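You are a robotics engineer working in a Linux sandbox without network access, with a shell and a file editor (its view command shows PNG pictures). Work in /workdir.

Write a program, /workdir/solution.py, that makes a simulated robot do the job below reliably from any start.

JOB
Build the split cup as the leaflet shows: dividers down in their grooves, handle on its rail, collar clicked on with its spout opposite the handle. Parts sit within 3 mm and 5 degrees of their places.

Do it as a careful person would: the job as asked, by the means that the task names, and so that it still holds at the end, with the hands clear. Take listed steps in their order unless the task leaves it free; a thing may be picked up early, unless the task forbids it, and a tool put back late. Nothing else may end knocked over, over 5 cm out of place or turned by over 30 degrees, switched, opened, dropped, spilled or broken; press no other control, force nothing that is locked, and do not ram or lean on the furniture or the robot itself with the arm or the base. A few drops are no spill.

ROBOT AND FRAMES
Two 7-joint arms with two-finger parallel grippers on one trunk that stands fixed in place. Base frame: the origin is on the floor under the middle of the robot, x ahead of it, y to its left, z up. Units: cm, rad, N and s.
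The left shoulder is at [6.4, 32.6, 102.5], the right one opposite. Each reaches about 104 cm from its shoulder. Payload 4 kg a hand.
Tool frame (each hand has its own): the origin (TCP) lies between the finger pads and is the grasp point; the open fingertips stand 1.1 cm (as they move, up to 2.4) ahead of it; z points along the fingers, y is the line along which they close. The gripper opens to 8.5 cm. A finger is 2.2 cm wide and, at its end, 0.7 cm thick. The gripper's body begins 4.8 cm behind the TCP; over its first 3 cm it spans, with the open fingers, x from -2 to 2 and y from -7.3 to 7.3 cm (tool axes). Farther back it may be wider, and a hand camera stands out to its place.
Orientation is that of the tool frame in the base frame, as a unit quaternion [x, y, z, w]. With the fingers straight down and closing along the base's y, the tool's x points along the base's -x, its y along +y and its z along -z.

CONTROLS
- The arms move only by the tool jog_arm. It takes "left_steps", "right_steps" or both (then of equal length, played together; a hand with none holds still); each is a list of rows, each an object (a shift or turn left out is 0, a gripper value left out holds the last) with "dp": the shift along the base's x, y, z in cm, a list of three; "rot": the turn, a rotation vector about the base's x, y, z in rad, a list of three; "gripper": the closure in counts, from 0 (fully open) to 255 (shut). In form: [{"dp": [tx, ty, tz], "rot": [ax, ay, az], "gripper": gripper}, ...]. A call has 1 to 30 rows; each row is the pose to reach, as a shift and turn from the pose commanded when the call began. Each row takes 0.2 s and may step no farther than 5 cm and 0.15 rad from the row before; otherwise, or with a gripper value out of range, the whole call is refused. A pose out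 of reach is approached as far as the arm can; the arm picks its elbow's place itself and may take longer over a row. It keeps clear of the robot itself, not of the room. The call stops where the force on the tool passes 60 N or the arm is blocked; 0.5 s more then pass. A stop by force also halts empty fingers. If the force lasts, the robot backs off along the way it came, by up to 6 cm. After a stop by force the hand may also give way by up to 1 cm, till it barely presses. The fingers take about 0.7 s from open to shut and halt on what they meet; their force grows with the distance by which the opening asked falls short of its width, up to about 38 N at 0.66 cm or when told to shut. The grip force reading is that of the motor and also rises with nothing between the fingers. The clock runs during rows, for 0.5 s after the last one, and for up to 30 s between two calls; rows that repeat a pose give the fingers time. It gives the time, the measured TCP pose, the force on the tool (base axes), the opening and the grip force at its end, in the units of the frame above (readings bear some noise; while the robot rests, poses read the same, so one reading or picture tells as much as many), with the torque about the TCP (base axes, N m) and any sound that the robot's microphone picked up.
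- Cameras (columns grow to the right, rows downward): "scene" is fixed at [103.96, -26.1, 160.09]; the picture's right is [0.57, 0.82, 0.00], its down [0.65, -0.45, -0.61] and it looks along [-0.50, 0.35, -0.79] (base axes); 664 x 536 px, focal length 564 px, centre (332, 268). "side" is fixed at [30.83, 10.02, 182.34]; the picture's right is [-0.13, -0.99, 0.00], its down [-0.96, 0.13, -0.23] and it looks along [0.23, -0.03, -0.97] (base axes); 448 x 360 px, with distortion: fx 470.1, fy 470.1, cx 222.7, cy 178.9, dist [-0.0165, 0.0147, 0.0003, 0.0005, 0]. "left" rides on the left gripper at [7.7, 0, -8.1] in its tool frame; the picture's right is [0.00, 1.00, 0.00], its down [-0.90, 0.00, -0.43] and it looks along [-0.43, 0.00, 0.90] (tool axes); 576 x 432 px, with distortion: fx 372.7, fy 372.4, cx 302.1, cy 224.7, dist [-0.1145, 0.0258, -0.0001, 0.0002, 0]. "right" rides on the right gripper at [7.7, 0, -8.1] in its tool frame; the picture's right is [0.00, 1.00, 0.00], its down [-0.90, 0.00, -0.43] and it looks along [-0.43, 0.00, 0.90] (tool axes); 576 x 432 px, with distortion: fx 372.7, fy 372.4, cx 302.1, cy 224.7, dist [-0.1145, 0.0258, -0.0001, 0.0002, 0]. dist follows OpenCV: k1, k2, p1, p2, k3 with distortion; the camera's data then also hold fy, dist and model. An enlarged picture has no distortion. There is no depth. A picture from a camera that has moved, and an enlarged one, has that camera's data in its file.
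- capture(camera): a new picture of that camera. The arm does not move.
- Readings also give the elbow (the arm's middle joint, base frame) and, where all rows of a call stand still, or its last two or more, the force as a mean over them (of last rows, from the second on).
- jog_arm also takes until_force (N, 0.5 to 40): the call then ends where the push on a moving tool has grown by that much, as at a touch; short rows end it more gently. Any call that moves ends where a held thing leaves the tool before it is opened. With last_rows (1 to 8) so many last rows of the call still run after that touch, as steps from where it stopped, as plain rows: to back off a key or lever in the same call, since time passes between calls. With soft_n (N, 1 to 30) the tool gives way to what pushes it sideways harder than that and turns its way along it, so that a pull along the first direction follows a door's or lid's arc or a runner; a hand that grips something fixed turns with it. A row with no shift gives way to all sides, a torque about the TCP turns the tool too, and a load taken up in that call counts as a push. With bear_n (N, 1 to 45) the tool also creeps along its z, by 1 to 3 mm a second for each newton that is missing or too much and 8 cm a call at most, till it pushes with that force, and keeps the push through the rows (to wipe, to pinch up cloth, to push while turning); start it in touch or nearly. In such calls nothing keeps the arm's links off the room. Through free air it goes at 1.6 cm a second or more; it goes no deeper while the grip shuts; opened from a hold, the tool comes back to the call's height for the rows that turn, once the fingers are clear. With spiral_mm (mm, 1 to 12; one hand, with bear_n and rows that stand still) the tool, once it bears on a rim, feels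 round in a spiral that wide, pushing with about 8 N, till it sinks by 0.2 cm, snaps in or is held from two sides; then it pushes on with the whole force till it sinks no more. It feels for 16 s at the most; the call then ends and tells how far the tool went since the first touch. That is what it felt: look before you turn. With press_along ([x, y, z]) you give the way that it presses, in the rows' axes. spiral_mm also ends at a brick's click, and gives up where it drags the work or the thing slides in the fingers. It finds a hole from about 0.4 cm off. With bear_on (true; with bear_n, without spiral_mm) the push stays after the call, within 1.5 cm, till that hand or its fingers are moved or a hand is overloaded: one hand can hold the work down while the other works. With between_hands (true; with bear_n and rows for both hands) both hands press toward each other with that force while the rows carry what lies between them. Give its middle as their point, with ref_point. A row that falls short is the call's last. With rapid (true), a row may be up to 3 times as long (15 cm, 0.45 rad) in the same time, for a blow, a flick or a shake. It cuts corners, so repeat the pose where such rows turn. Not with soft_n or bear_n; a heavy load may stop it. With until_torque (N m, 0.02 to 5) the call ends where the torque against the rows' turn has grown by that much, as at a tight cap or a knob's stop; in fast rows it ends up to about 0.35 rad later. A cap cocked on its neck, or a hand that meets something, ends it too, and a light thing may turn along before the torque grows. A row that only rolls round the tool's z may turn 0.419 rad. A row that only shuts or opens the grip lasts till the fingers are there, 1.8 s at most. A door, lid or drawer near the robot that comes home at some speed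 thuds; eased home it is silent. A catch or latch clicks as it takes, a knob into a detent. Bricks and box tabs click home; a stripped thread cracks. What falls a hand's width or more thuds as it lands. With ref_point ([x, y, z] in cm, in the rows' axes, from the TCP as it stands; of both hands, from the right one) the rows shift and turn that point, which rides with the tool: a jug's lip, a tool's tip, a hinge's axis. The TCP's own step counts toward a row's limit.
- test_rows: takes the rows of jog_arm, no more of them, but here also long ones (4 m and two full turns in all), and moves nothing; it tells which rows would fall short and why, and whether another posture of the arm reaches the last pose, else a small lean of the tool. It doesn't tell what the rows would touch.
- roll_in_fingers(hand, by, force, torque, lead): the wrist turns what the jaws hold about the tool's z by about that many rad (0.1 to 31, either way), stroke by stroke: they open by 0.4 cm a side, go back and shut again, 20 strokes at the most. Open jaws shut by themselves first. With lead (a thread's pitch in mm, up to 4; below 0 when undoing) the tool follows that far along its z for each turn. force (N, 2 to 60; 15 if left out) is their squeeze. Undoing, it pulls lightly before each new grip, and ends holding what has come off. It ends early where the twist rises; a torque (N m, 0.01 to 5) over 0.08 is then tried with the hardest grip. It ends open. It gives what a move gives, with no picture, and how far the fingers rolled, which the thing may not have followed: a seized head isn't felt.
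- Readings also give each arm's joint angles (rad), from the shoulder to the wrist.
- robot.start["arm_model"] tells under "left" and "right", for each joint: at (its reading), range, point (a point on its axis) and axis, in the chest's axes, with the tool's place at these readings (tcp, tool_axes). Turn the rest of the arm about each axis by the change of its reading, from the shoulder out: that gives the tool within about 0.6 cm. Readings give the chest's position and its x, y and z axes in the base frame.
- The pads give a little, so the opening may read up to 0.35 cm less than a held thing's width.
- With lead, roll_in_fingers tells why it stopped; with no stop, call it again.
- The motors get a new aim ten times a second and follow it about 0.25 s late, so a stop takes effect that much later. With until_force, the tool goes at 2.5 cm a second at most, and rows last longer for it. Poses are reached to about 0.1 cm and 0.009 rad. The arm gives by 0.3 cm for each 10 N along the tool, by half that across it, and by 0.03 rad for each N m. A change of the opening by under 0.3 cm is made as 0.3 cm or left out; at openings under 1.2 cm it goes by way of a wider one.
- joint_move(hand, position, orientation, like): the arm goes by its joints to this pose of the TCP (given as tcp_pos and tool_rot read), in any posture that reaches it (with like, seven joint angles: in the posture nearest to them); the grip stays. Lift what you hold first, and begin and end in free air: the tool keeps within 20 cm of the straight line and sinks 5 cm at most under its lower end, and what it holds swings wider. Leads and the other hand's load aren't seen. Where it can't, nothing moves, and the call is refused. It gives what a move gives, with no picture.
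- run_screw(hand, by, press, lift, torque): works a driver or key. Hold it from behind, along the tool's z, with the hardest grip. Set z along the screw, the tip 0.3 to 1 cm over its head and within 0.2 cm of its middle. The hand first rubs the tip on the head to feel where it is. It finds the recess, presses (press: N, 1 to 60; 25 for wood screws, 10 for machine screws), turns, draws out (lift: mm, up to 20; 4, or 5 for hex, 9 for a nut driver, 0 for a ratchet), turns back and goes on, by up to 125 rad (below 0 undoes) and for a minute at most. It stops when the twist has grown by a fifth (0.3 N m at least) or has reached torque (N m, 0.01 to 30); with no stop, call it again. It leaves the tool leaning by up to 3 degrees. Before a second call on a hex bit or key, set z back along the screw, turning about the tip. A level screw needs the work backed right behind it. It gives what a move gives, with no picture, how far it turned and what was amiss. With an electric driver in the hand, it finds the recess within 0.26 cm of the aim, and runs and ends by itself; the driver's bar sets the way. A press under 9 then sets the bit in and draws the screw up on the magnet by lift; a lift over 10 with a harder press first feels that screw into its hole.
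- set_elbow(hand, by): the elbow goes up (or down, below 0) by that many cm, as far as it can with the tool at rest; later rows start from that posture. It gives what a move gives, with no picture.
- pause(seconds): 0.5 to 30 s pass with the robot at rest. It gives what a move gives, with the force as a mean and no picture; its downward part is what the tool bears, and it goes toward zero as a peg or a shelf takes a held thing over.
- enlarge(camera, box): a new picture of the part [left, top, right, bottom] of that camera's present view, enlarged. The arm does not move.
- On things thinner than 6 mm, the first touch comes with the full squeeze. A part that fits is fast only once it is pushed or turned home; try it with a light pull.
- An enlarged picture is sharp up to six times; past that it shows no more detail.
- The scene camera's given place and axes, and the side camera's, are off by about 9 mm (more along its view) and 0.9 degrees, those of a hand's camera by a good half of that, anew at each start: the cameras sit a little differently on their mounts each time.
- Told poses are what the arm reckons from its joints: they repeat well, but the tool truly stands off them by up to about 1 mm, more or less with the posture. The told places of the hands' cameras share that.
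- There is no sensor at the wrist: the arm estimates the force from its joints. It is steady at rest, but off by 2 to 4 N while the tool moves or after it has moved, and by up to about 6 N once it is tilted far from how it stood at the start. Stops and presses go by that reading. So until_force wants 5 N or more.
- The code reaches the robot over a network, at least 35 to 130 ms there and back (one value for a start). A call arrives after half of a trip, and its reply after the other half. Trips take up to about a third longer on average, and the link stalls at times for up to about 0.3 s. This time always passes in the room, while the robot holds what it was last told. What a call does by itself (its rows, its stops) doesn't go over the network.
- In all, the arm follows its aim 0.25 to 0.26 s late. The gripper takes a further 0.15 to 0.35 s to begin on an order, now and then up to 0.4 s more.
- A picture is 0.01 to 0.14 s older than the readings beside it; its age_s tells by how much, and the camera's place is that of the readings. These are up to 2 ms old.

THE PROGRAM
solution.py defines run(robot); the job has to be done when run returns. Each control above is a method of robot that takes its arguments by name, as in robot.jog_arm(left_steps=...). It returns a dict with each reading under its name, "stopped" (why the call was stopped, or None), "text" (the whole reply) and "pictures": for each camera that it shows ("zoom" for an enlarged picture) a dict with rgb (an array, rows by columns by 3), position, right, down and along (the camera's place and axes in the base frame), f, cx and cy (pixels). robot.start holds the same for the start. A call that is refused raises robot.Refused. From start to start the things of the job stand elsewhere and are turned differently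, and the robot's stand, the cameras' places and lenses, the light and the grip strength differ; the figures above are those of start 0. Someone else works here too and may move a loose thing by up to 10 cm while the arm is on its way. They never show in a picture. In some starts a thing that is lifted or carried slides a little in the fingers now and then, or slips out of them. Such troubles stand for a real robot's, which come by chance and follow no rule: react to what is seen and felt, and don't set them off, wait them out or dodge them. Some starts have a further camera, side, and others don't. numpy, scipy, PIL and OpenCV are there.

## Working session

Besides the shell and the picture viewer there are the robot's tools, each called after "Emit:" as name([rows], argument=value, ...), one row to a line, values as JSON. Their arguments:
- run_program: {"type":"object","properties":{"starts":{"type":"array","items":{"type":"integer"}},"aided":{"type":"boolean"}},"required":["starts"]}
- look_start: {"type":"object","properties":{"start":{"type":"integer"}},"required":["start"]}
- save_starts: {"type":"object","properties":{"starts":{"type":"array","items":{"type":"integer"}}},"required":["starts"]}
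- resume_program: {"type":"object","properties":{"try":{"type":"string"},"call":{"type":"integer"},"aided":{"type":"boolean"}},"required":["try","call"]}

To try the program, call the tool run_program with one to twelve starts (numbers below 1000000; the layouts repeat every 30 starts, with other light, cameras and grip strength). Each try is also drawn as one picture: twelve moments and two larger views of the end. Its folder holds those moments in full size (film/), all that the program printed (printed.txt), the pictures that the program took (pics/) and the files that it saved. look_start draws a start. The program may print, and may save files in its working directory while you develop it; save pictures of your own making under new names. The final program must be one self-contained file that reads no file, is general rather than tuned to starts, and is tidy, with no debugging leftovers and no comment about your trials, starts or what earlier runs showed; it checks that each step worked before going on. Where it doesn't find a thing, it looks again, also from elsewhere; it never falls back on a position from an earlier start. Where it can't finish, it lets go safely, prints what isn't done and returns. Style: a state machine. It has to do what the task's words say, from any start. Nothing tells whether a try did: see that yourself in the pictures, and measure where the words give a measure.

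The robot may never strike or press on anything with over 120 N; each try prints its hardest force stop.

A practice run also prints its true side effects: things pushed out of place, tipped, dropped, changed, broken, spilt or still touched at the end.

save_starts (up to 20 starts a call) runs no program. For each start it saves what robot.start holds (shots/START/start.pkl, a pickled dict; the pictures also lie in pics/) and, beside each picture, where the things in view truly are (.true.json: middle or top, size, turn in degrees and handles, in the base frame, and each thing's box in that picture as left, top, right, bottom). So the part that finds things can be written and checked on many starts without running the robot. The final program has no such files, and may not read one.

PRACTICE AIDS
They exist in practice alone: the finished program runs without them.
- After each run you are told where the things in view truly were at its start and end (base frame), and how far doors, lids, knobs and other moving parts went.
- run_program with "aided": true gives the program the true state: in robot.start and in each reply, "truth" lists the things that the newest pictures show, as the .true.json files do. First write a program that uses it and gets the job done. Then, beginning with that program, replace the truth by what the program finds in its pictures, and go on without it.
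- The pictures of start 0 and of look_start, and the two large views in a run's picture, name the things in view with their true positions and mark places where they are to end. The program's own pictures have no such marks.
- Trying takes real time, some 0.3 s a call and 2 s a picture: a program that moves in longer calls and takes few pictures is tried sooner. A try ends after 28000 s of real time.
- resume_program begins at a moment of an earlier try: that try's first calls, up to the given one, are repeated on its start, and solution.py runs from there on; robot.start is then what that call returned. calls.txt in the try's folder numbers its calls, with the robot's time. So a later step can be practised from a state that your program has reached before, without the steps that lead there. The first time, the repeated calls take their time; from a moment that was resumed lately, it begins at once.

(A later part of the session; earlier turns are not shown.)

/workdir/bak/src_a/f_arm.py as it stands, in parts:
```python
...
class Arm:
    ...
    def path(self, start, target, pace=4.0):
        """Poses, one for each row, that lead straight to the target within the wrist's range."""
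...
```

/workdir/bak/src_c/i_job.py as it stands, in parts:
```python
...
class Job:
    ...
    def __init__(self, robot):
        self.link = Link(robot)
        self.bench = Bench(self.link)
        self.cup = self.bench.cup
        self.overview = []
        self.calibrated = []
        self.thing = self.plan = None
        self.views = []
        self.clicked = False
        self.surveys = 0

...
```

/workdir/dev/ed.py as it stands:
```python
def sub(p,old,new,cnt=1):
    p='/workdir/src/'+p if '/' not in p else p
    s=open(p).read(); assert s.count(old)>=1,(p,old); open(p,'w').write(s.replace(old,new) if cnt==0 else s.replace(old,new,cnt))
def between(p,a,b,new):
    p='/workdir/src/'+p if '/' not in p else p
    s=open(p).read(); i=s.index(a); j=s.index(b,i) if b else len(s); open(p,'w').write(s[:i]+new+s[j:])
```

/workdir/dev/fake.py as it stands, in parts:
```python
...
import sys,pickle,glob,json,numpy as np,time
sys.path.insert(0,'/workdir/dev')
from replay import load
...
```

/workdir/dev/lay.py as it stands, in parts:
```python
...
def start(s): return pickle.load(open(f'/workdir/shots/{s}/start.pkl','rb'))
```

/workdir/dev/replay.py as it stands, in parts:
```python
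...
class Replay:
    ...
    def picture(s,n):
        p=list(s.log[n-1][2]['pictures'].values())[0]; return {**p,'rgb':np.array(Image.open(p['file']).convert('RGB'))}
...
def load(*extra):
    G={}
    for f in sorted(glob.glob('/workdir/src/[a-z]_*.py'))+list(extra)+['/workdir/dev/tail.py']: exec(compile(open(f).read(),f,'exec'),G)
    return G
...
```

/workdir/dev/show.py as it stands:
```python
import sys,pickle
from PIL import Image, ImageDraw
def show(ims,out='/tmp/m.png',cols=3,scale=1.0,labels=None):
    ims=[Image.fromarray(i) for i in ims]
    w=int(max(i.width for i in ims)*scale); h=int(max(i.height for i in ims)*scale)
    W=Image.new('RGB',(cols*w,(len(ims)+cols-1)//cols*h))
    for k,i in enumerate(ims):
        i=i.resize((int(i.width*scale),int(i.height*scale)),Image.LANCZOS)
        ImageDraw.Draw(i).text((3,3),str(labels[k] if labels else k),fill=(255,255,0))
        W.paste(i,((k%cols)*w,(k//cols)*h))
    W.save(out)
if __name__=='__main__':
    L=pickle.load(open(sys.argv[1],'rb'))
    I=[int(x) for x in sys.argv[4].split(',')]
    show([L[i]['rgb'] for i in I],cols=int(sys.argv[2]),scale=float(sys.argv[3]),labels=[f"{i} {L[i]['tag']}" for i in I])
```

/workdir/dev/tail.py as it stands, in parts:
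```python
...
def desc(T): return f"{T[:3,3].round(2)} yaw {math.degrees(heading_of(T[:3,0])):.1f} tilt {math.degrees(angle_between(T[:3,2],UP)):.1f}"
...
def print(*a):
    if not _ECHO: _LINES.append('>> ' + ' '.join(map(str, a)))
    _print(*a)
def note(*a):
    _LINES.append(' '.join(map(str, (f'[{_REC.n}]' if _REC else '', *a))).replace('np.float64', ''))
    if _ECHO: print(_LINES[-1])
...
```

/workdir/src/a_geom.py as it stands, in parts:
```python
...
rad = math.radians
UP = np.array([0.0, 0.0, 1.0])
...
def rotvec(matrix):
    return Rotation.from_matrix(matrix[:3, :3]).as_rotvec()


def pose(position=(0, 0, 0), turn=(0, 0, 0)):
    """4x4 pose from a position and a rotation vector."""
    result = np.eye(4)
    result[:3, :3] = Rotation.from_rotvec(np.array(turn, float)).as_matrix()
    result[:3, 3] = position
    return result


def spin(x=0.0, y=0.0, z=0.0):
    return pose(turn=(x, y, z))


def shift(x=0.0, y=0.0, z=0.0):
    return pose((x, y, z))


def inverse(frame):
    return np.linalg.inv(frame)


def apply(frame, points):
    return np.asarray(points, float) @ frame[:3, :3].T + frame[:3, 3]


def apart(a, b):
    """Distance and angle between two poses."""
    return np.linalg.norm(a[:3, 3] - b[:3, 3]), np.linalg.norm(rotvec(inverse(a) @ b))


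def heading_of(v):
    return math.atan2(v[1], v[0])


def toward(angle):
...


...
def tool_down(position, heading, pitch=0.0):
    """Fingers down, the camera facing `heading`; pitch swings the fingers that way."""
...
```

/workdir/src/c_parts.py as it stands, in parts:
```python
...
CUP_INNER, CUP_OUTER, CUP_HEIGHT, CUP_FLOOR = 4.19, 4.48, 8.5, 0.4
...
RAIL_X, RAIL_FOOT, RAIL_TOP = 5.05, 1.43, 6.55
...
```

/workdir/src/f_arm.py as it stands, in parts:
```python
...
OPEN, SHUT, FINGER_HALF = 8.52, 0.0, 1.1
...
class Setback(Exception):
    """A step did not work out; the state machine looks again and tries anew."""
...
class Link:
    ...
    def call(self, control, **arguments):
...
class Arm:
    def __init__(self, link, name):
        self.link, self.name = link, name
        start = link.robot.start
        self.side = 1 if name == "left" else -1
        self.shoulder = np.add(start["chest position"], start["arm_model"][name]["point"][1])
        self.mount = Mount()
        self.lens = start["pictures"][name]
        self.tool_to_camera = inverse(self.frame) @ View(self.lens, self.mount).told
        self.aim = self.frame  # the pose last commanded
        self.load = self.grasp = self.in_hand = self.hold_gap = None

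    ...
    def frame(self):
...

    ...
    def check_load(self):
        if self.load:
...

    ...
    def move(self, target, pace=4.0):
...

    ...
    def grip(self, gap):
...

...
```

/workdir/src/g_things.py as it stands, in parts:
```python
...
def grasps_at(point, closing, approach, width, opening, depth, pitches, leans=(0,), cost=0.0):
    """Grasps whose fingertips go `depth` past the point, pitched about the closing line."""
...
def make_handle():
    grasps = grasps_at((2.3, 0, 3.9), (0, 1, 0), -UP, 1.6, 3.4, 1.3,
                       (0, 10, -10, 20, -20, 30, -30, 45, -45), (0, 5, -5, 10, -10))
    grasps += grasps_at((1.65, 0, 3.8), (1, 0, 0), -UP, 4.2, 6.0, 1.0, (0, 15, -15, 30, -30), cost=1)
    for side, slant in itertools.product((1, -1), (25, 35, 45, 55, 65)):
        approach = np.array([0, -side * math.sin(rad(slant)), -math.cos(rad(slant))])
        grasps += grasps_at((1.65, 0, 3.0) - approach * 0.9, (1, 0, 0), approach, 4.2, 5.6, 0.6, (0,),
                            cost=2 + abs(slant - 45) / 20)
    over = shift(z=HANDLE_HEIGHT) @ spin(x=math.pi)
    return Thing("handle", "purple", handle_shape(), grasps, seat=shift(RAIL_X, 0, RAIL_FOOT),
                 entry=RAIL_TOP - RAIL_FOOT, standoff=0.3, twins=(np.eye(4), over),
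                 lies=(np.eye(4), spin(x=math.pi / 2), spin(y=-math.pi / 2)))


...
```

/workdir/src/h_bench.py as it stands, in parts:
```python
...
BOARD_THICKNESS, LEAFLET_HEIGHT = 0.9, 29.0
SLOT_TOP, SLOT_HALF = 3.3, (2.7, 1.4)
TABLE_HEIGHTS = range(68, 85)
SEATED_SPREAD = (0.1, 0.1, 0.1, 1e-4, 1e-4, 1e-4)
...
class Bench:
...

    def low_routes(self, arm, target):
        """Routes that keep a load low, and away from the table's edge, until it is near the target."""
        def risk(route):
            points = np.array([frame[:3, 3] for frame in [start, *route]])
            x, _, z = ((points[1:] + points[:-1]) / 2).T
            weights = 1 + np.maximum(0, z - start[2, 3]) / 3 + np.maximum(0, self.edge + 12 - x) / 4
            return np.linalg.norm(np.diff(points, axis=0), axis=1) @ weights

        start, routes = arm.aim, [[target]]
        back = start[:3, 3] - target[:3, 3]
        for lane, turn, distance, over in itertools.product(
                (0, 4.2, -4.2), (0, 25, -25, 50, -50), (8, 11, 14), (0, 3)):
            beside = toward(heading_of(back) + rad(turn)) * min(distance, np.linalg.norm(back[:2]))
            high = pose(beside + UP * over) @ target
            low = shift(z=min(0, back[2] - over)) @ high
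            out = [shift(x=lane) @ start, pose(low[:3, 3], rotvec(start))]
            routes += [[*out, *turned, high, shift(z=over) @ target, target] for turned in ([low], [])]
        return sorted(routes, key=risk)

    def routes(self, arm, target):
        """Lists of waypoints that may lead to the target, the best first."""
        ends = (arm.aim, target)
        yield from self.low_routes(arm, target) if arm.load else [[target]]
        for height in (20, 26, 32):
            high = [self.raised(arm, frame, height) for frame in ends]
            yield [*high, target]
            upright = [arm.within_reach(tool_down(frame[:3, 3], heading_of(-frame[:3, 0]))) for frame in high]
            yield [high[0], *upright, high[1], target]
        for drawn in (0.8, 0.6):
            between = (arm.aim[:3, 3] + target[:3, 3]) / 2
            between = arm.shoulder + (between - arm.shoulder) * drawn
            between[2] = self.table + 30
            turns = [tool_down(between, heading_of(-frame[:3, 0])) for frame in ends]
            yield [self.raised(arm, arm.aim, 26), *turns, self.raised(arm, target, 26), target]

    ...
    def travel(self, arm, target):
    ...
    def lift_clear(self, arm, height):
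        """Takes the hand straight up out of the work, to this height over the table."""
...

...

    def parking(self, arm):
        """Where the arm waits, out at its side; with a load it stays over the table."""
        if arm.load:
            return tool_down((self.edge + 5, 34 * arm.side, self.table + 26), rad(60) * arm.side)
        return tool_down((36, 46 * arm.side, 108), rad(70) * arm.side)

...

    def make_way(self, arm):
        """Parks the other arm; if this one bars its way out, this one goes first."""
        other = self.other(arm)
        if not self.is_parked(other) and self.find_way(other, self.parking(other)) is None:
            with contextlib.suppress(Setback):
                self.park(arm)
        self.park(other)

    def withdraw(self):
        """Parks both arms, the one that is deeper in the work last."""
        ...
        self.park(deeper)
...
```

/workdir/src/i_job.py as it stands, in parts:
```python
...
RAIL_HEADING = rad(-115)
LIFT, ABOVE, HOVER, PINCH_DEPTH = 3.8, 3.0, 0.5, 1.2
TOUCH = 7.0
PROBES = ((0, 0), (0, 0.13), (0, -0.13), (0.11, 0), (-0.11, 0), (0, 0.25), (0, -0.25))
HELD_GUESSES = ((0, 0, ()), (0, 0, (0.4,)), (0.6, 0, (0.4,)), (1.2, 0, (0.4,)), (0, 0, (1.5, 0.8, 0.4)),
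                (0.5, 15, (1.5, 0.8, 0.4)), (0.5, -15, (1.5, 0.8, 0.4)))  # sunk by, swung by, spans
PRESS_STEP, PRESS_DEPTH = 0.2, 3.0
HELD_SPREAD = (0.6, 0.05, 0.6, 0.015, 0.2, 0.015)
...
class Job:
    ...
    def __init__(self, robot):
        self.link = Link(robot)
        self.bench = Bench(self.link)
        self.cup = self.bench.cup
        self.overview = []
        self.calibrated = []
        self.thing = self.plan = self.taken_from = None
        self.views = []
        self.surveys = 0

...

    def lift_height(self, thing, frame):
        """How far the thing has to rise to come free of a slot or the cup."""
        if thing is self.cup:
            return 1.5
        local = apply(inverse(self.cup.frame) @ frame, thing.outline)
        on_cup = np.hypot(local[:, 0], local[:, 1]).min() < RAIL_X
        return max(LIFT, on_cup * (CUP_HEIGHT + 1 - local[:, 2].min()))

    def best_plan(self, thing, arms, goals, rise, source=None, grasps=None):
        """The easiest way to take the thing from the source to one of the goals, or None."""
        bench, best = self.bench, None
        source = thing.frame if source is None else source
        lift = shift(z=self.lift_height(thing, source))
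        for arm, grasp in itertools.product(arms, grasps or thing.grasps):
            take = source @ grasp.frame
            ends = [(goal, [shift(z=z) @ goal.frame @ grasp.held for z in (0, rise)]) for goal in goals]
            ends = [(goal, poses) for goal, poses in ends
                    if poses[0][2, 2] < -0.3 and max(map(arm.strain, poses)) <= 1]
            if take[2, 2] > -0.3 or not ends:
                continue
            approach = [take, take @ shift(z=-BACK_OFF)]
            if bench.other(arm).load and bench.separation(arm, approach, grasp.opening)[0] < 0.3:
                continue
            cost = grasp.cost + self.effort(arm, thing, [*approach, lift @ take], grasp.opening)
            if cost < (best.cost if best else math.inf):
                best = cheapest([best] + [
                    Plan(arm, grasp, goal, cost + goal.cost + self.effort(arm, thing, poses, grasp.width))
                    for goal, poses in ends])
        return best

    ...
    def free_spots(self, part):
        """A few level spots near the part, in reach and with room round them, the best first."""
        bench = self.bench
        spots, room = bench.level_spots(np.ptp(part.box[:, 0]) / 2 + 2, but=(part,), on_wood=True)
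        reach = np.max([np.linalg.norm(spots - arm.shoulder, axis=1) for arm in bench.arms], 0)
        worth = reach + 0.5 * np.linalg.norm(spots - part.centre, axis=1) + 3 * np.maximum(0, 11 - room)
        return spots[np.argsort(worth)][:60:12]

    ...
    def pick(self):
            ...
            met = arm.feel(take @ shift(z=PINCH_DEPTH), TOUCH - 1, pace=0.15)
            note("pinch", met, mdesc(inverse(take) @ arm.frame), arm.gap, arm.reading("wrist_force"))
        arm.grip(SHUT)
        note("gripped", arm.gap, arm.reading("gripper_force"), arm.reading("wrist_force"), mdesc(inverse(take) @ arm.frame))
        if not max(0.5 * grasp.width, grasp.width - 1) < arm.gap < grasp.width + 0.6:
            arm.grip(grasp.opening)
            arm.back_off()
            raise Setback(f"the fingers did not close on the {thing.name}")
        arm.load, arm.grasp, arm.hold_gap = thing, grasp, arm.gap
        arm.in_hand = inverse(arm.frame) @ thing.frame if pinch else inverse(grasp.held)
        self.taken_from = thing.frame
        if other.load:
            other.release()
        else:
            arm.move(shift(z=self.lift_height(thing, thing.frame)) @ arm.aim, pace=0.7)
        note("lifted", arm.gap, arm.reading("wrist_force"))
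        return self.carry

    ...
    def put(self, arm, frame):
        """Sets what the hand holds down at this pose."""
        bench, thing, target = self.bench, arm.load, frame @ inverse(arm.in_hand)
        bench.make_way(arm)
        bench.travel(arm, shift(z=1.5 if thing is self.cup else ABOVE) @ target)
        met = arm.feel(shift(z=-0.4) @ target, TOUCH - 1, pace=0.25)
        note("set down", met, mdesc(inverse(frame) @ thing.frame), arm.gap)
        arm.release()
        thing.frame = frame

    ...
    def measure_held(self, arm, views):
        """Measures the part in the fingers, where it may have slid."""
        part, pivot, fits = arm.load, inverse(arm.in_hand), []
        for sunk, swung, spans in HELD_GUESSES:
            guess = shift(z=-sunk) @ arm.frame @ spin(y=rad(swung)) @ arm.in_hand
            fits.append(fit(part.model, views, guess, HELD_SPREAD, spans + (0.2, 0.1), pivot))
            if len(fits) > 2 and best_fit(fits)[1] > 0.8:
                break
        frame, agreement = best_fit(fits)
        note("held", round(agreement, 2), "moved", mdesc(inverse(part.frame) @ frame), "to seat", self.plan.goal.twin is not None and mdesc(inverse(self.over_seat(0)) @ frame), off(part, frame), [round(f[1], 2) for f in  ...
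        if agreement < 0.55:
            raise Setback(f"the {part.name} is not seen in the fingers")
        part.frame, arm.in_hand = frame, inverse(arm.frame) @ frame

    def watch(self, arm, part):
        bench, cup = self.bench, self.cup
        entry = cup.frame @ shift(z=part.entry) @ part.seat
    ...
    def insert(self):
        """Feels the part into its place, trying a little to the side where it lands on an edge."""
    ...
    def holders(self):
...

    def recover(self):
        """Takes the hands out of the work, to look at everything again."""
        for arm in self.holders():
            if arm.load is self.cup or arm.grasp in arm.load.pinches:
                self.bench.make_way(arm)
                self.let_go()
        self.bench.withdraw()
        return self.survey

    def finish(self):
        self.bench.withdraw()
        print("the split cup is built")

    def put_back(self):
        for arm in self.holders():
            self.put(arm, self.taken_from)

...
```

```bash
cd /workdir && sed -n 1,95p runs/027_start15/notes.txt | cut -c1-230
```

```text
[2] STATE unfold pink divider t 336.3
[4] STATE survey pink divider t 342.4
[30] rim 0.40054208040237427 [56.2 18.  84.5]
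[30] coarse pink divider 0.65 [64.1  25.22 76.71] yaw 10.0 tilt 90.0 <off [-0.38 -0.2   0.61] 3.0 true tilt 90>
[30] coarse handle 0.59 [52.49  5.23 76.6 ] yaw -50.0 tilt 0.0 <off [-0.28 -0.1  -0.3 ] 3.0 true tilt 0>
[30] coarse collar 0.54 [ 60.14 -15.24  76.56] yaw 130.0 tilt 0.0 <off [ 0.22 -0.6  -0.32] 4.0 true tilt 0>
[30] table 76.0 edge 49.02069591490687 foot 72.02069591490687
[30] STATE measure_cup pink divider t 368.4
[36] view 0.89 [55.7  18.19 76.43] yaw -0.0 tilt 0.0 t [-0.01 -0.    0.07] r [0.01 0.1  0.12]
[39] view 1.0 [55.96 18.17 76.4 ] yaw -0.0 tilt 0.0 t [-0.04  0.12  0.28] r [-0.02  0.02  0.15]
[42] view 1.0 [56.05 17.98 76.02] yaw -0.0 tilt 0.0 t [-0.22 -0.14  0.55] r [-0.   -0.03  0.18]
[45] view 1.0 [56.05 17.99 76.04] yaw -0.0 tilt 0.0 t [-0.22 -0.12  0.54] r [-0.01 -0.02  0.17]
[48] view 1.0 [56.06 18.   76.03] yaw -0.0 tilt 0.0 t [-0.25 -0.12  0.56] r [-0.    0.04  0.11]
[51] view 0.99 [56.06 18.   76.03] yaw -0.0 tilt 0.0 t [-0.24 -0.12  0.56] r [0.   0.03 0.13]
[54] view 0.87 [56.06 18.   76.03] yaw 0.0 tilt 0.0 t [-0.24 -0.12  0.56] r [0.02 0.03 0.13]
[54] mount left t [-0.19 -0.15  0.58] r [-0.05 -0.1   0.3 ] 0.71 [56.06 18.   76.01] yaw -114.3 tilt 0.0 <off [ 0.02 -0.02  0.06] -0.3 true tilt 0>
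[54] check pink divider 0.01 t [0.05 0.13 0.06] r [-0.  0.  0.] <off [-4.61  1.97  0.08] -0.3 true tilt 0>
[54] coarse pink divider 0.65 [64.01 25.22 76.72] yaw 10.0 tilt 90.0 <off [-0.47 -0.2   0.62] 3.0 true tilt 90>
[54] coarse handle 0.6 [52.9   5.23 76.61] yaw -50.0 tilt 0.0 <off [ 0.13 -0.1  -0.29] 3.0 true tilt 0>
[54] coarse collar 0.55 [ 60.05 -15.24  76.57] yaw 130.0 tilt 0.0 <off [ 0.13 -0.6  -0.31] 4.0 true tilt 0>
[54] table 76.01461829755146 edge 49.429029969509195 foot 72.0290299695092
[54] STATE choose pink divider t 391.9
[54] STATE measure_cup pink divider t 391.9
[61] view 0.91 [56.28 17.57 76.1 ] yaw -114.3 tilt 0.0 t [ 0.01 -0.   -0.  ] r [-0.38  0.04  0.04]
[64] view 0.9 [56.08 17.84 76.27] yaw -114.3 tilt 0.0 t [ 0.22  0.07 -0.22] r [-0.38  0.21 -0.06]
[67] view 0.92 [56.11 17.87 76.23] yaw -114.3 tilt 0.0 t [ 0.27  0.02 -0.15] r [-0.42  0.17 -0.02]
[70] view 1.0 [56.08 17.95 75.93] yaw -114.3 tilt 0.0 t [ 0.31 -0.2   0.04] r [-0.39  0.24 -0.09]
[73] view 1.0 [56.02 17.93 76.03] yaw -114.3 tilt 0.0 t [ 0.23 -0.17 -0.06] r [-0.4   0.36 -0.21]
[76] view 0.96 [56.02 17.93 76.05] yaw -114.3 tilt 0.0 t [ 0.22 -0.16 -0.08] r [-0.4   0.38 -0.26]
[79] view 0.94 [56.01 17.93 76.06] yaw -114.3 tilt 0.0 t [ 0.23 -0.16 -0.09] r [-0.41  0.36 -0.27]
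[79] mount right t [ 0.33 -0.19 -0.09] r [-0.51  0.1  -0.01] 0.75 [56.02 17.92 76.07] yaw -114.4 tilt 0.0 <off [-0.02 -0.1   0.12] -0.4 true tilt 0>
[79] STATE choose pink divider t 432.9
[79] STATE locate pink divider t 432.9
[92] loose pink divider [(0.93), (0.92)] [64.79 25.36 76.11] yaw 7.2 tilt 90.4 <off [ 0.05 -0.1  -0.03] 0.2 true tilt 90>
[92] STATE pick pink divider t 473.1
[92] plan left 4.55 grasp t [0.   1.99 1.5 ] r [ 61.86 -61.86  73.72] goal [63.43 -1.   79.97] yaw 0.0 tilt 45.0
[96] before grasp 1.0 t [-0.08 -0.02 -0.02] r [-0.09 -0.06  0.24] <off [-0.04 -0.08 -0.04] 0.1 true tilt 90>
[99] pinch True t [ 0.01 -0.08  0.29] r [ 0.41  0.06 -0.23] 7.15 [-3.3 -1.1  2.4]
[100] gripped 6.21 40.7 [0.1 0.2 3.8] t [ 0.02 -0.21 -0.02] r [ 0.63 -0.    0.12]
[102] lifted 6.21 [-4.2 -0.1  0.3]
[102] STATE carry pink divider t 489.1
[102] STATE hand_over pink divider t 489.1
[103] route [[15.6, 23.8, 5.5], [15.6, 23.8, 20.0], [14.2, -0.7, 20.0], [14.2, -0.7, 6.4]]
[107] held 0.99 moved t [0.11 0.05 0.13] r [-0.1  -2.23  0.81] to seat False <off [-0.01 -0.08  0.02] 0.2 true tilt 45> [(0.99), (0.99), (0.99)]
[107] STATE pick pink divider t 510.2
[107] plan right 1.42 grasp t [-0.41  0.   10.63] r [177.27   0.    31.26] goal [53.65 18.99 76.47] yaw 65.6 tilt 0.0
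[111] before grasp 0.8 t [0.01 0.08 0.  ] r [ 0.3  -0.04  0.06] <off [-0.11 -0.04  0.06] 0.2 true tilt 45>
[114] gripped 0.23 35.0 [-0.4  0.6 -1.3] t [0.06 0.06 0.02] r [0.11 0.18 0.08]
[116] lifted 0.23 [-0.7  0.7 -1.6]
[116] STATE carry pink divider t 524.5
[116] STATE align pink divider t 524.5
[123] route [[13.4, -8.5, 11.5], [17.1, 13.6, 11.5], [17.1, 13.6, 25.1], [4.1, 18.6, 25.1], [4.1, 18.6, 22.1]]
[133] cup 0.74 t [-0.02 -0.01 -0.03] r [-0.   -0.   -0.02] <off [-0.01 -0.08  0.09] -0.4 true tilt 0>
[133] held 0.99 moved t [-0.48 -0.11 -0.74] r [-0.09  2.05  0.  ] to seat t [-0.43 -0.07 10.3 ] r [ 0.19  2.   -0.09] <off [ 0.04 -0.04  0.04] -0.5 true tilt 2> [(0.43), (0.64), (0.99)]
[137] cup 0.81 t [ 0.01 -0.03 -0.04] r [0.  0.  0.5] <off [-0.03 -0.08  0.08] 0.1 true tilt 0>
[137] held 1.0 moved t [0.02 0.04 0.01] r [-0.   -0.09  0.11] to seat t [ 0.06 -0.    8.6 ] r [ 0.27 -0.07 -0.43] <off [-0.03 -0.06  0.02] -0.3 true tilt 0> [(1.0), (1.0), (0.7)]
[138] STATE insert pink divider t 567.5
[140] lower 6.8 (0, 0) False t [0.06 0.02 6.77] r [ 0.27 -0.07 -0.43] [ 0.9 -1.  -1.8] [ 0.39 -0.12  0.2 ]
[141] lower -0.3 (0, 0) False t [ 0.11  0.02 -0.01] r [ 0.27 -0.07 -0.43] [-0.7 -1.3  2.8] [ 0.33 -0.1  -0.05]
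[143] STATE check pink divider t 578.7
[145] cup 0.74 t [-0.03  0.51 -0.02] r [ 0.   -0.    1.13] <off [-0.05 -0.06  0.1 ] 0.2 true tilt 0>
[145] check pink divider 0.82 t [-0.04 -0.01 -0.  ] r [-0.  0. -0.] <off [-0.01 -0.09  0.04] 0.2 true tilt 0>
[149] STATE choose pink divider t 588.2
[149] STATE locate handle t 588.2
[159] loose handle [(0.17), (0.15), (0.1), (0.13), (0.99), (0.99)] [52.77  5.45 76.85] yaw -52.5 tilt 0.1 <off [-0.06  0.08 -0.04] 0.5 true tilt 0>
[159] STATE pick handle t 601.1
[159] plan left 0.0 grasp t [2.3  0.   4.95] r [180.   0.   0.] goal [54.52 13.11 77.48] yaw -112.8 tilt 0.0
[163] before grasp 0.94 t [-0.03 -0.01 -0.03] r [-0.03  0.02 -0.18] <off [-0.09  0.09 -0.07] 0.3 true tilt 0>
[166] gripped 1.61 40.9 [-2.2 -0.2  1.3] t [-0.01 -0.02 -0.03] r [ 0.04 -0.04 -0.23]
[167] lifted 1.56 [-2.  -0.3  0.5]
[167] STATE carry handle t 613.7
[167] STATE align handle t 613.7
[168] route [[4.7, 3.6, 9.5], [4.2, 11.0, 14.5]]
[175] cup 0.76 t [ 0.03  0.07 -0.02] r [ 0.    0.   -0.78] <off [-0.   -0.11  0.1 ] -0.6 true tilt 0>
[175] held 0.34 moved t [ 0.39  0.02 -0.32] r [  0.07 -20.9   -0.04] to seat t [ 0.33 -0.04  7.86] r [ -0.15 -20.8    0.75] <off [0.51 1.12 3.05] -1.8 true tilt 24> [(0.26), (0.27), (0.29), (0.32), (0.3), (0.34), (0.06)]
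[175] 
>> setback in align: the handle is not seen in the fingers
[175] STATE recover handle t 625.4
[181] route [[4.2, 11.0, 24.0], [8.4, 11.0, 24.0], [15.4, 24.6, 24.0], [15.4, 24.6, 24.0], [15.4, 24.6, 26.0], [5.0, 34.0, 26.0]]
[183]    ! jog_arm ['heard: thud', 'stopped in row 8 (left hand): the held thing left the tool; the commanded pose is now the measured one']
[183] 
>> setback in recover: the handle has slipped out of the fingers
[183] STATE recover handle t 637.0
[185] STATE survey handle t 640.8
[208] rim 0.45027491450309753 [56.4  18.   84.57]
[208] coarse handle 0.65 [75.1  30.14 77.71] yaw -150.0 tilt 90.0 <off [ 1.06  0.6  -0.39] 40.0 true tilt 90>
[208] coarse collar 0.51 [ 60.08 -14.74  76.63] yaw 130.0 tilt 0.0 <off [ 0.16 -0.1  -0.25] 4.0 true tilt 0>
[208] table 76.06907875796978 edge 49.460078485876856 foot 72.06007848587686
[208] STATE measure_cup handle t 665.3
[214] view 0.89 [56.51 17.82 76.03] yaw -113.6 tilt 0.0 t [-0.19 -0.15  0.58] r [-0.05 -0.1   0.3 ]
[217] view 0.99 [56.5  17.81 76.01] yaw -113.6 tilt 0.0 t [-0.19 -0.15  0.58] r [-0.05 -0.1   0.3 ]
[220] view 0.94 [56.5  17.81 76.01] yaw -113.6 tilt 0.0 t [-0.19 -0.15  0.58] r [-0.05 -0.1   0.3 ]
[220] mount left t [-0.19 -0.15  0.58] r [-0.05 -0.1   0.3 ] 0.81 [56.5  17.82 76.  ] yaw -113.3 tilt 0.0 <off [-0.02 -0.    0.05] -0.3 true tilt 0>
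[220] check handle 0.0 t [0. 0. 0.] r [-0. -0. -0.] <off [-17.53 -19.19   1.83] 76.7 true tilt 90>
[220] coarse handle 0.65 [75.1  30.14 77.71] yaw -150.0 tilt 90.0 <off [ 1.06  0.6  -0.39] 40.0 true tilt 90>
```

View /workdir/runs/027_start15/film.png

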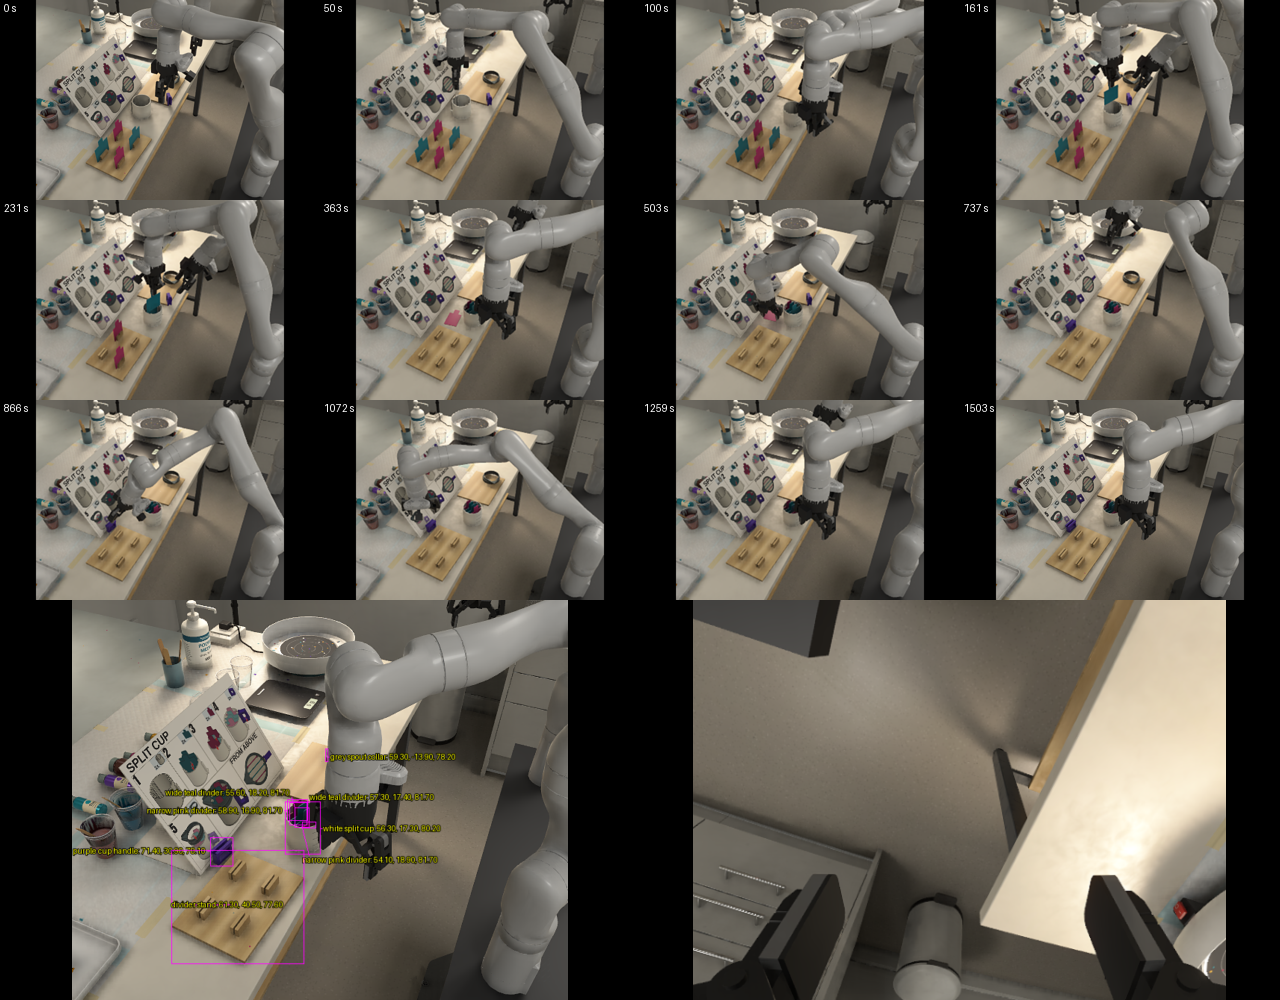

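```bash
cd /workdir && sed -n 96,112p runs/027_start15/notes.txt | cut -c1-330; python3 - <<'EOF'
import pickle,glob,sys
sys.path.insert(0,'dev')
from replay import *
from show import show
R=Replay('027_start15')
for i in range(165,184):
    n,k,r=R.log[i-1]
    if isinstance(r,dict) and 't' in r:
        h=[t for t in r.get('truth') or [] if 'handle' in t['name']]
        print(i,n,r['t'],r['left_tcp_pos'],r['left_finger_gap'],r['left_wrist_force'],h and (h[0]['centre'],h[0].get('tilt')))
    else: print(i,n)
ids=[i+1 for i,(n,k,r) in enumerate(R.log) if n=='enlarge' and (172<i+1<177 or 221<i+1<240)]
print(ids)
show([R.picture(i)['rgb'] for i in ids[:6]],cols=3,scale=0.8,labels=[str(i) for i in ids[:6]])
EOF
```

```text
[220] coarse collar 0.51 [ 60.08 -14.74  76.63] yaw 130.0 tilt 0.0 <off [ 0.16 -0.1  -0.25] 4.0 true tilt 0>
[220] table 76.06907875796978 edge 49.460078485876856 foot 72.06007848587686
[220] STATE choose handle t 676.8
[220] STATE locate handle t 676.8
[229] loose handle [(0.15), (0.17), (0.14), (0.2), (0.21), (0.4), (0.17), (0.16), (0.26), (0.24), (0.2), (0.18), (0.15), (0.17), (0.19), (0.18), (0.18), (0.26), (0.13), (0.11)] [72.79 29.54 77.33] yaw -11.1 tilt 15.9 <off [ 2.28 -1.4   2.07] 178.9 true tilt 90>
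[232] loose handle [(0.14), (0.23), (0.17), (0.2), (0.15), (0.14), (0.18), (0.18), (0.26), (0.24), (0.07), (0.11), (0.19), (0.2), (0.22), (0.24), (0.15), (0.2), (0.25), (0.27)] [69.86 28.61 79.64] yaw 85.2 tilt 99.1 <off [ 1.06 -0.86  1.34] -84.8 true tilt 90>
[236] loose handle [(0.21), (0.24), (0.19), (0.16), (0.12), (0.12), (0.14), (0.14), (0.14), (0.2), (0.11), (0.15), (0.14), (0.21), (0.1), (0.09), (0.19), (0.19), (0.2), (0.18)] [74.22 29.61 75.82] yaw 127.1 tilt 9.0 <off [ 2.18 -0.26  0.43] -42.9 true tilt 90>
[236] 
>> setback in locate: the handle is not where it was
[236] STATE recover handle t 717.0
[240] STATE survey handle t 726.9
[264] rim 0.40689539909362793 [56.4  18.   84.57]
[264] coarse handle 0.65 [75.1  30.14 77.71] yaw -150.0 tilt 90.0 <off [ 1.06  0.6  -0.39] 40.0 true tilt 90>
[264] coarse collar 0.54 [ 60.08 -14.74  76.63] yaw 130.0 tilt 0.0 <off [ 0.16 -0.1  -0.25] 4.0 true tilt 0>
[264] table 76.06907875796978 edge 49.460078485876856 foot 72.06007848587686
[264] STATE measure_cup handle t 751.0
[270] view 0.91 [56.53 17.78 76.04] yaw -113.3 tilt 0.0 t [-0.19 -0.15  0.58] r [-0.05 -0.1   0.3 ]
165 jog_arm 610.1 [54.15, 3.66, 81.82] 3.4 [-2.1, -0.5, 1.2] ([53.8, 4.1, 79.4], 0)
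166 jog_arm 611.9 [54.14, 3.66, 81.81] 1.61 [-2.2, -0.2, 1.3] ([53.8, 4.1, 79.4], 0)
167 jog_arm 613.7 [54.18, 3.57, 85.68] 1.56 [-2.0, -0.3, 0.5] ([54.1, 3.6, 80.3], 24)
168 test_rows
169 jog_arm 616.2 [53.6, 11.02, 90.61] 1.56 [-2.2, -0.9, 0.3] ([53.5, 11.1, 85.2], 24)
170 jog_arm 619.0 [53.61, 10.98, 90.6] 1.52 [-1.6, -0.4, 0.5] ([53.6, 11.1, 85.2], 24)
171 test_rows
172 jog_arm 623.6 [53.62, 11.0, 90.59] 1.52 [-4.1, -0.5, 0.3] ([53.6, 11.1, 85.2], 24)
173 jog_arm 625.4 [53.62, 11.0, 90.59] 1.52 [-3.7, -0.6, -0.4] ([53.6, 11.1, 85.2], 24)
174 enlarge
175 enlarge
176 test_rows
177 test_rows
178 jog_arm 627.7 [53.62, 11.0, 90.59] 1.52 [-3.7, -0.8, -0.4] ([53.6, 11.1, 85.2], 24)
179 jog_arm 631.5 [53.62, 11.0, 90.6] 1.52 [-2.4, -1.9, -0.6] ([53.6, 11.1, 85.2], 24)
180 jog_arm 633.5 [53.63, 11.03, 100.12] 1.52 [-3.0, -0.5, 1.2] ([53.6, 11.1, 94.7], 24)
181 test_rows
182 jog_arm 634.9 [57.85, 11.01, 100.09] 1.52 [-2.7, 0.2, 0.5] ([57.8, 11.1, 94.7], 24)
183 jog_arm 637.0 [64.8, 24.56, 100.11] 0.0 [-3.6, -0.9, 0.5] ([72.1, 31.6, 78.4], 89)
[174, 175, 224, 229, 232, 236]
```

View /tmp/m.png

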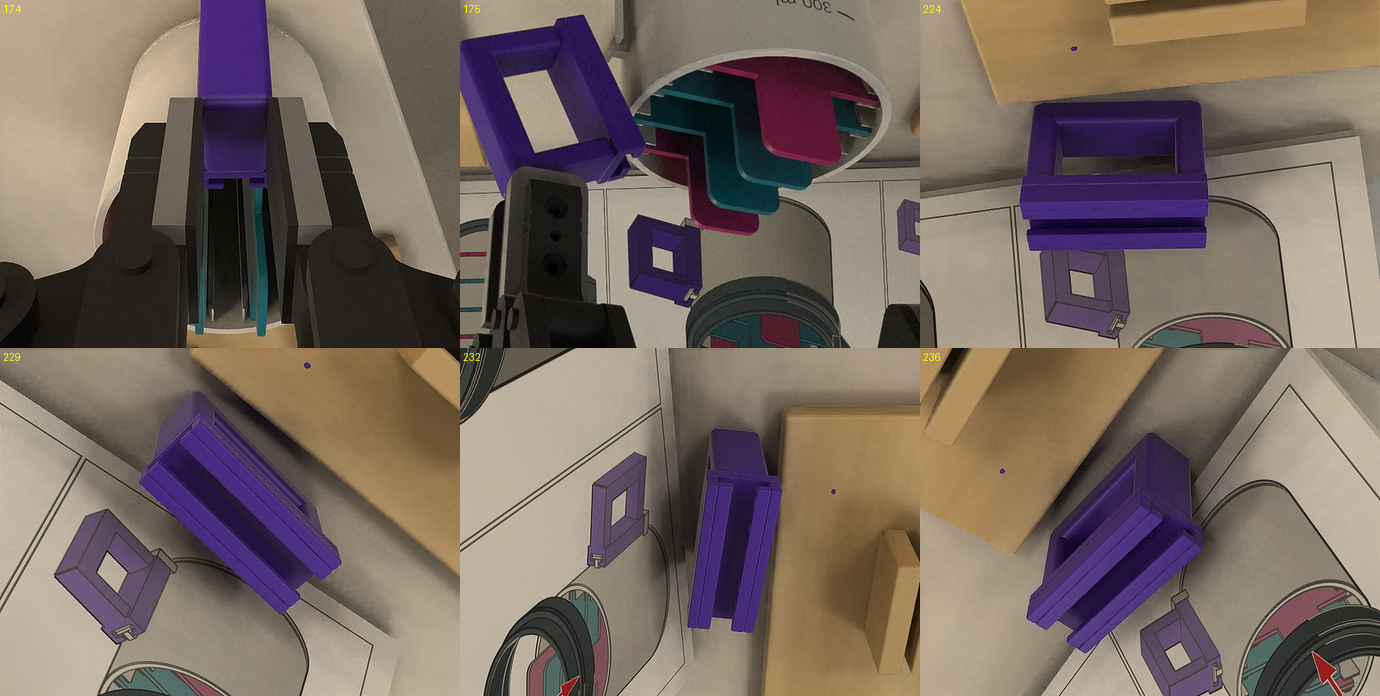

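```bash
cd /workdir && cat > /tmp/e2.py <<'EOF'
import sys; sys.path.insert(0,'/workdir/dev')
from ed import sub, between
sub('g_things.py','''    for side, slant in itertools''','''    grasps += grasps_at((0.1, 0, 4.2), (0, 1, 0), -UP, 2.08, 3.6, 0.8, (45, -45), cost=2)
    for side, slant in itertools''')
sub('g_things.py','lies=(np.eye(4), spin(x=math.pi / 2), spin(y=-math.pi / 2)))','lies=(np.eye(4), spin(x=rad(90)), spin(y=rad(90)), spin(y=rad(-90))))')
sub('f_arm.py','self.load = self.grasp = self.in_hand = self.hold_gap = None','self.load = self.grasp = self.in_hand = self.hold_gap = self.taken_from = None')
between('h_bench.py','    def low_routes(self','    def routes(self','''    def low_routes(self, arm, target):
        """Routes that keep a load low, and away from the table's edge, for most of the way."""
        def risk(route):
            points = np.array([frame[:3, 3] for frame in route])
            x, _, z = ((points[1:] + points[:-1]) / 2).T
            weights = 1 + np.maximum(0, z - lower[2, 3]) / 3 + np.maximum(0, self.edge + 12 - x) / 4
            return np.linalg.norm(np.diff(points, axis=0), axis=1) @ weights

        lower, upper = sorted((arm.aim, target), key=lambda frame: frame[2, 3])
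        routes, way = [[lower, upper]], lower[:3, 3] - upper[:3, 3]
        for lane, turn, distance, over in itertools.product(
                (0, 4.2, -4.2), (0, 25, -25, 50, -50), (8, 11, 14), (0, 3)):
            beside = toward(heading_of(way) + rad(turn)) * min(distance, np.linalg.norm(way[:2]))
            top, foot = pose(beside + UP * over) @ upper, pose(beside + UP * way[2]) @ upper
            along = [lower, shift(x=lane) @ lower, pose(foot[:3, 3], rotvec(lower))]
            routes += [[*along, *turned, top, shift(z=over) @ upper, upper] for turned in ([foot], [])]
        return [route[1:] if upper is target else route[-2::-1] for route in sorted(routes, key=risk)]

''')
sub('h_bench.py','        for height in (20, 26, 32):','        for height in (16, 20, 26, 32)[not arm.load:]:')
between('h_bench.py','    def parking(self','    def make_way','''    def lift_height(self, thing, frame):
        """How far the thing has to rise from this pose to come free of a slot or the cup."""
        if thing is self.cup:
            return 1.5
        local = apply(inverse(self.cup.frame) @ frame, thing.outline)
        on_cup = np.hypot(local[:, 0], local[:, 1]).min() < RAIL_X
        return max(LIFT, on_cup * (CUP_HEIGHT + 1 - local[:, 2].min()))

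    def holding_over(self, arm, frame):
        """The tool pose at which the load hangs just free over this pose."""
        return shift(z=self.lift_height(arm.load, frame)) @ frame @ inverse(arm.in_hand)

    def parking(self, arm):
        """Where the arm waits: out at its side, or with a load over the place it came from."""
        if arm.load:
            return self.holding_over(arm, arm.taken_from)
        return tool_down((36, 46 * arm.side, 108), rad(70) * arm.side)

    def is_parked(self, arm):
        return apart(arm.aim, self.parking(arm))[0] < 1

    def park(self, arm):
        if not self.is_parked(arm):
            self.lift_clear(arm, self.holding_over(arm, arm.load.frame)[2, 3] - self.table if arm.load else 17)
            self.travel(arm, self.parking(arm))

''')
sub('h_bench.py','SLOT_TOP, SLOT_HALF = 3.3, (2.7, 1.4)\n','SLOT_TOP, SLOT_HALF, LIFT = 3.3, (2.7, 1.4), 3.8\n')
sub('i_job.py','LIFT, ABOVE, HOVER, PINCH_DEPTH = 3.8, 3.0, 0.5, 1.2','ABOVE, HOVER, PINCH_DEPTH, MOST_SLIDE = 3.0, 0.5, 1.2, 2.0')
between('i_job.py','    def lift_height(self','    def best_plan(self','')
sub('i_job.py','self.lift_height(','bench.lift_height(',0)
between('i_job.py','HELD_GUESSES = ','PRESS_STEP','''FINE, NEAR, WIDE = (0.2, 0.1), (0.4, 0.2, 0.1), (1.5, 0.8, 0.4, 0.2, 0.1)
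HELD_GUESSES = ((0, 0, FINE), (0, 0, NEAR), (0.6, 0, NEAR), (1.2, 0, NEAR), (0, 0, WIDE),  # sunk, swung
                *((sunk, swung, WIDE) for sunk in (0.5, 1.7, 3) for swung in (0, 18, -18)))
''')
sub('i_job.py','HELD_SPREAD, spans + (0.2, 0.1), pivot','HELD_SPREAD, spans, pivot')
sub('i_job.py','''        part.frame, arm.in_hand = frame, inverse(arm.frame) @ frame
''','''        part.frame, arm.in_hand = frame, inverse(arm.frame) @ frame
        if apart(inverse(arm.in_hand), arm.grasp.held)[0] > MOST_SLIDE and part not in self.bench.dividers:
            raise Setback(f"the {part.name} has slid too far in the fingers")
''')
sub('i_job.py','self.thing = self.plan = self.taken_from = None','self.thing = self.plan = None')
sub('i_job.py','''        arm.load, arm.grasp, arm.hold_gap = thing, grasp, arm.gap
''','''        arm.load, arm.grasp, arm.hold_gap, arm.taken_from = thing, grasp, arm.gap, thing.frame
''')
sub('i_job.py','''        self.taken_from = thing.frame
''','')
sub('i_job.py','bench.travel(arm, shift(z=1.5 if thing is self.cup else ABOVE) @ target)','bench.travel(arm, bench.holding_over(arm, frame))')
sub('i_job.py','worth = reach + 0.5 * np.linalg.norm(spots - part.centre, axis=1)','worth = reach + np.linalg.norm(spots - part.centre, axis=1)')
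between('i_job.py','    def recover(self','    def finish(self','''    def recover(self):
        """Takes the hands out of the work, to look at everything again.

        A divider held by its tab stays in the hand; anything else is put back and taken anew.
        """
        self.bench.withdraw()
        if any(arm.grasp in arm.load.pinches or not arm.load.pinches for arm in self.holders()):
            self.put_back()
            self.bench.withdraw()
        return self.survey

''')
sub('i_job.py','self.put(arm, self.taken_from)','self.put(arm, arm.taken_from)')
EOF
python3 /tmp/e2.py && dev/build.sh && cat > dev/inject.py <<'EOF'


# dev only: the hand is opened once in the middle of a carry, to practise finding a dropped part
_go = Arm.go
_drop = {}
def _go_drop(self, poses):
    if not _drop:
        seed = int(abs(self.link.robot.start['left_tcp_pos'][0] * 100 + self.link.robot.start['right_tcp_pos'][1] * 1000))
        r = np.random.default_rng(seed)
        _drop.update(name=r.choice(['teal divider', 'teal divider', 'pink divider', 'pink divider', 'handle', 'collar']), rows=int(r.integers(8, 24)), done=False)
        note('INJECT', dict(_drop))
    if self.load and self.load.name == _drop['name'] and not _drop['done']:
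        if _drop['rows'] < len(poses):
            _drop['done'] = True
            k = _drop['rows']
            rows = self.rows(poses[:k + 3])
            for row in rows[f'{self.name}_steps'][max(0, k - 1):]:
                row['gripper'] = int(np.interp(self.hold_gap + 1.0, (0, 0.56, 1.85, 5.24, OPEN), (255, 240, 200, 100, 0)))
            self.link.call('jog_arm', **rows)
            self.aim = self.frame
            note('INJECTED at', desc(self.frame @ self.in_hand))
            self.grip(SHUT)
            self.check_load()
            return self.move(poses[-1], 2.0)
        _drop['rows'] -= len(poses)
    return _go(self, poses)
Arm.go = _go_drop
EOF
dev/build.sh dev/inject.py; python3 dev/fake.py 026_start16 2>&1 | tail -12 | cut -c1-150
```

```text
[28] coarse teal divider 0.63 [66.22 30.5  75.6 ] yaw -100.0 tilt 0.0 
[28] coarse teal divider 0.62 [56.72 19.5  75.6 ] yaw 90.0 tilt 0.0 
[28] coarse pink divider 0.65 [65.72 19.   75.6 ] yaw -100.0 tilt 0.0 
[28] coarse pink divider 0.64 [57.72 31.5  75.6 ] yaw -100.0 tilt 0.0 
[28] coarse handle 0.63 [ 70.22 -13.    79.26] yaw 180.0 tilt 90.0 
[28] coarse collar 0.63 [ 60.21 -33.16  75.56] yaw -120.0 tilt 0.0 
[28] table 75.0 edge 49.223650894009985 foot 71.82365089400999
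[28] STATE measure_cup None t 0.0
[31]    ! jog_arm ['']
[33]    ! jog_arm ['']
cpu 4
stop
```

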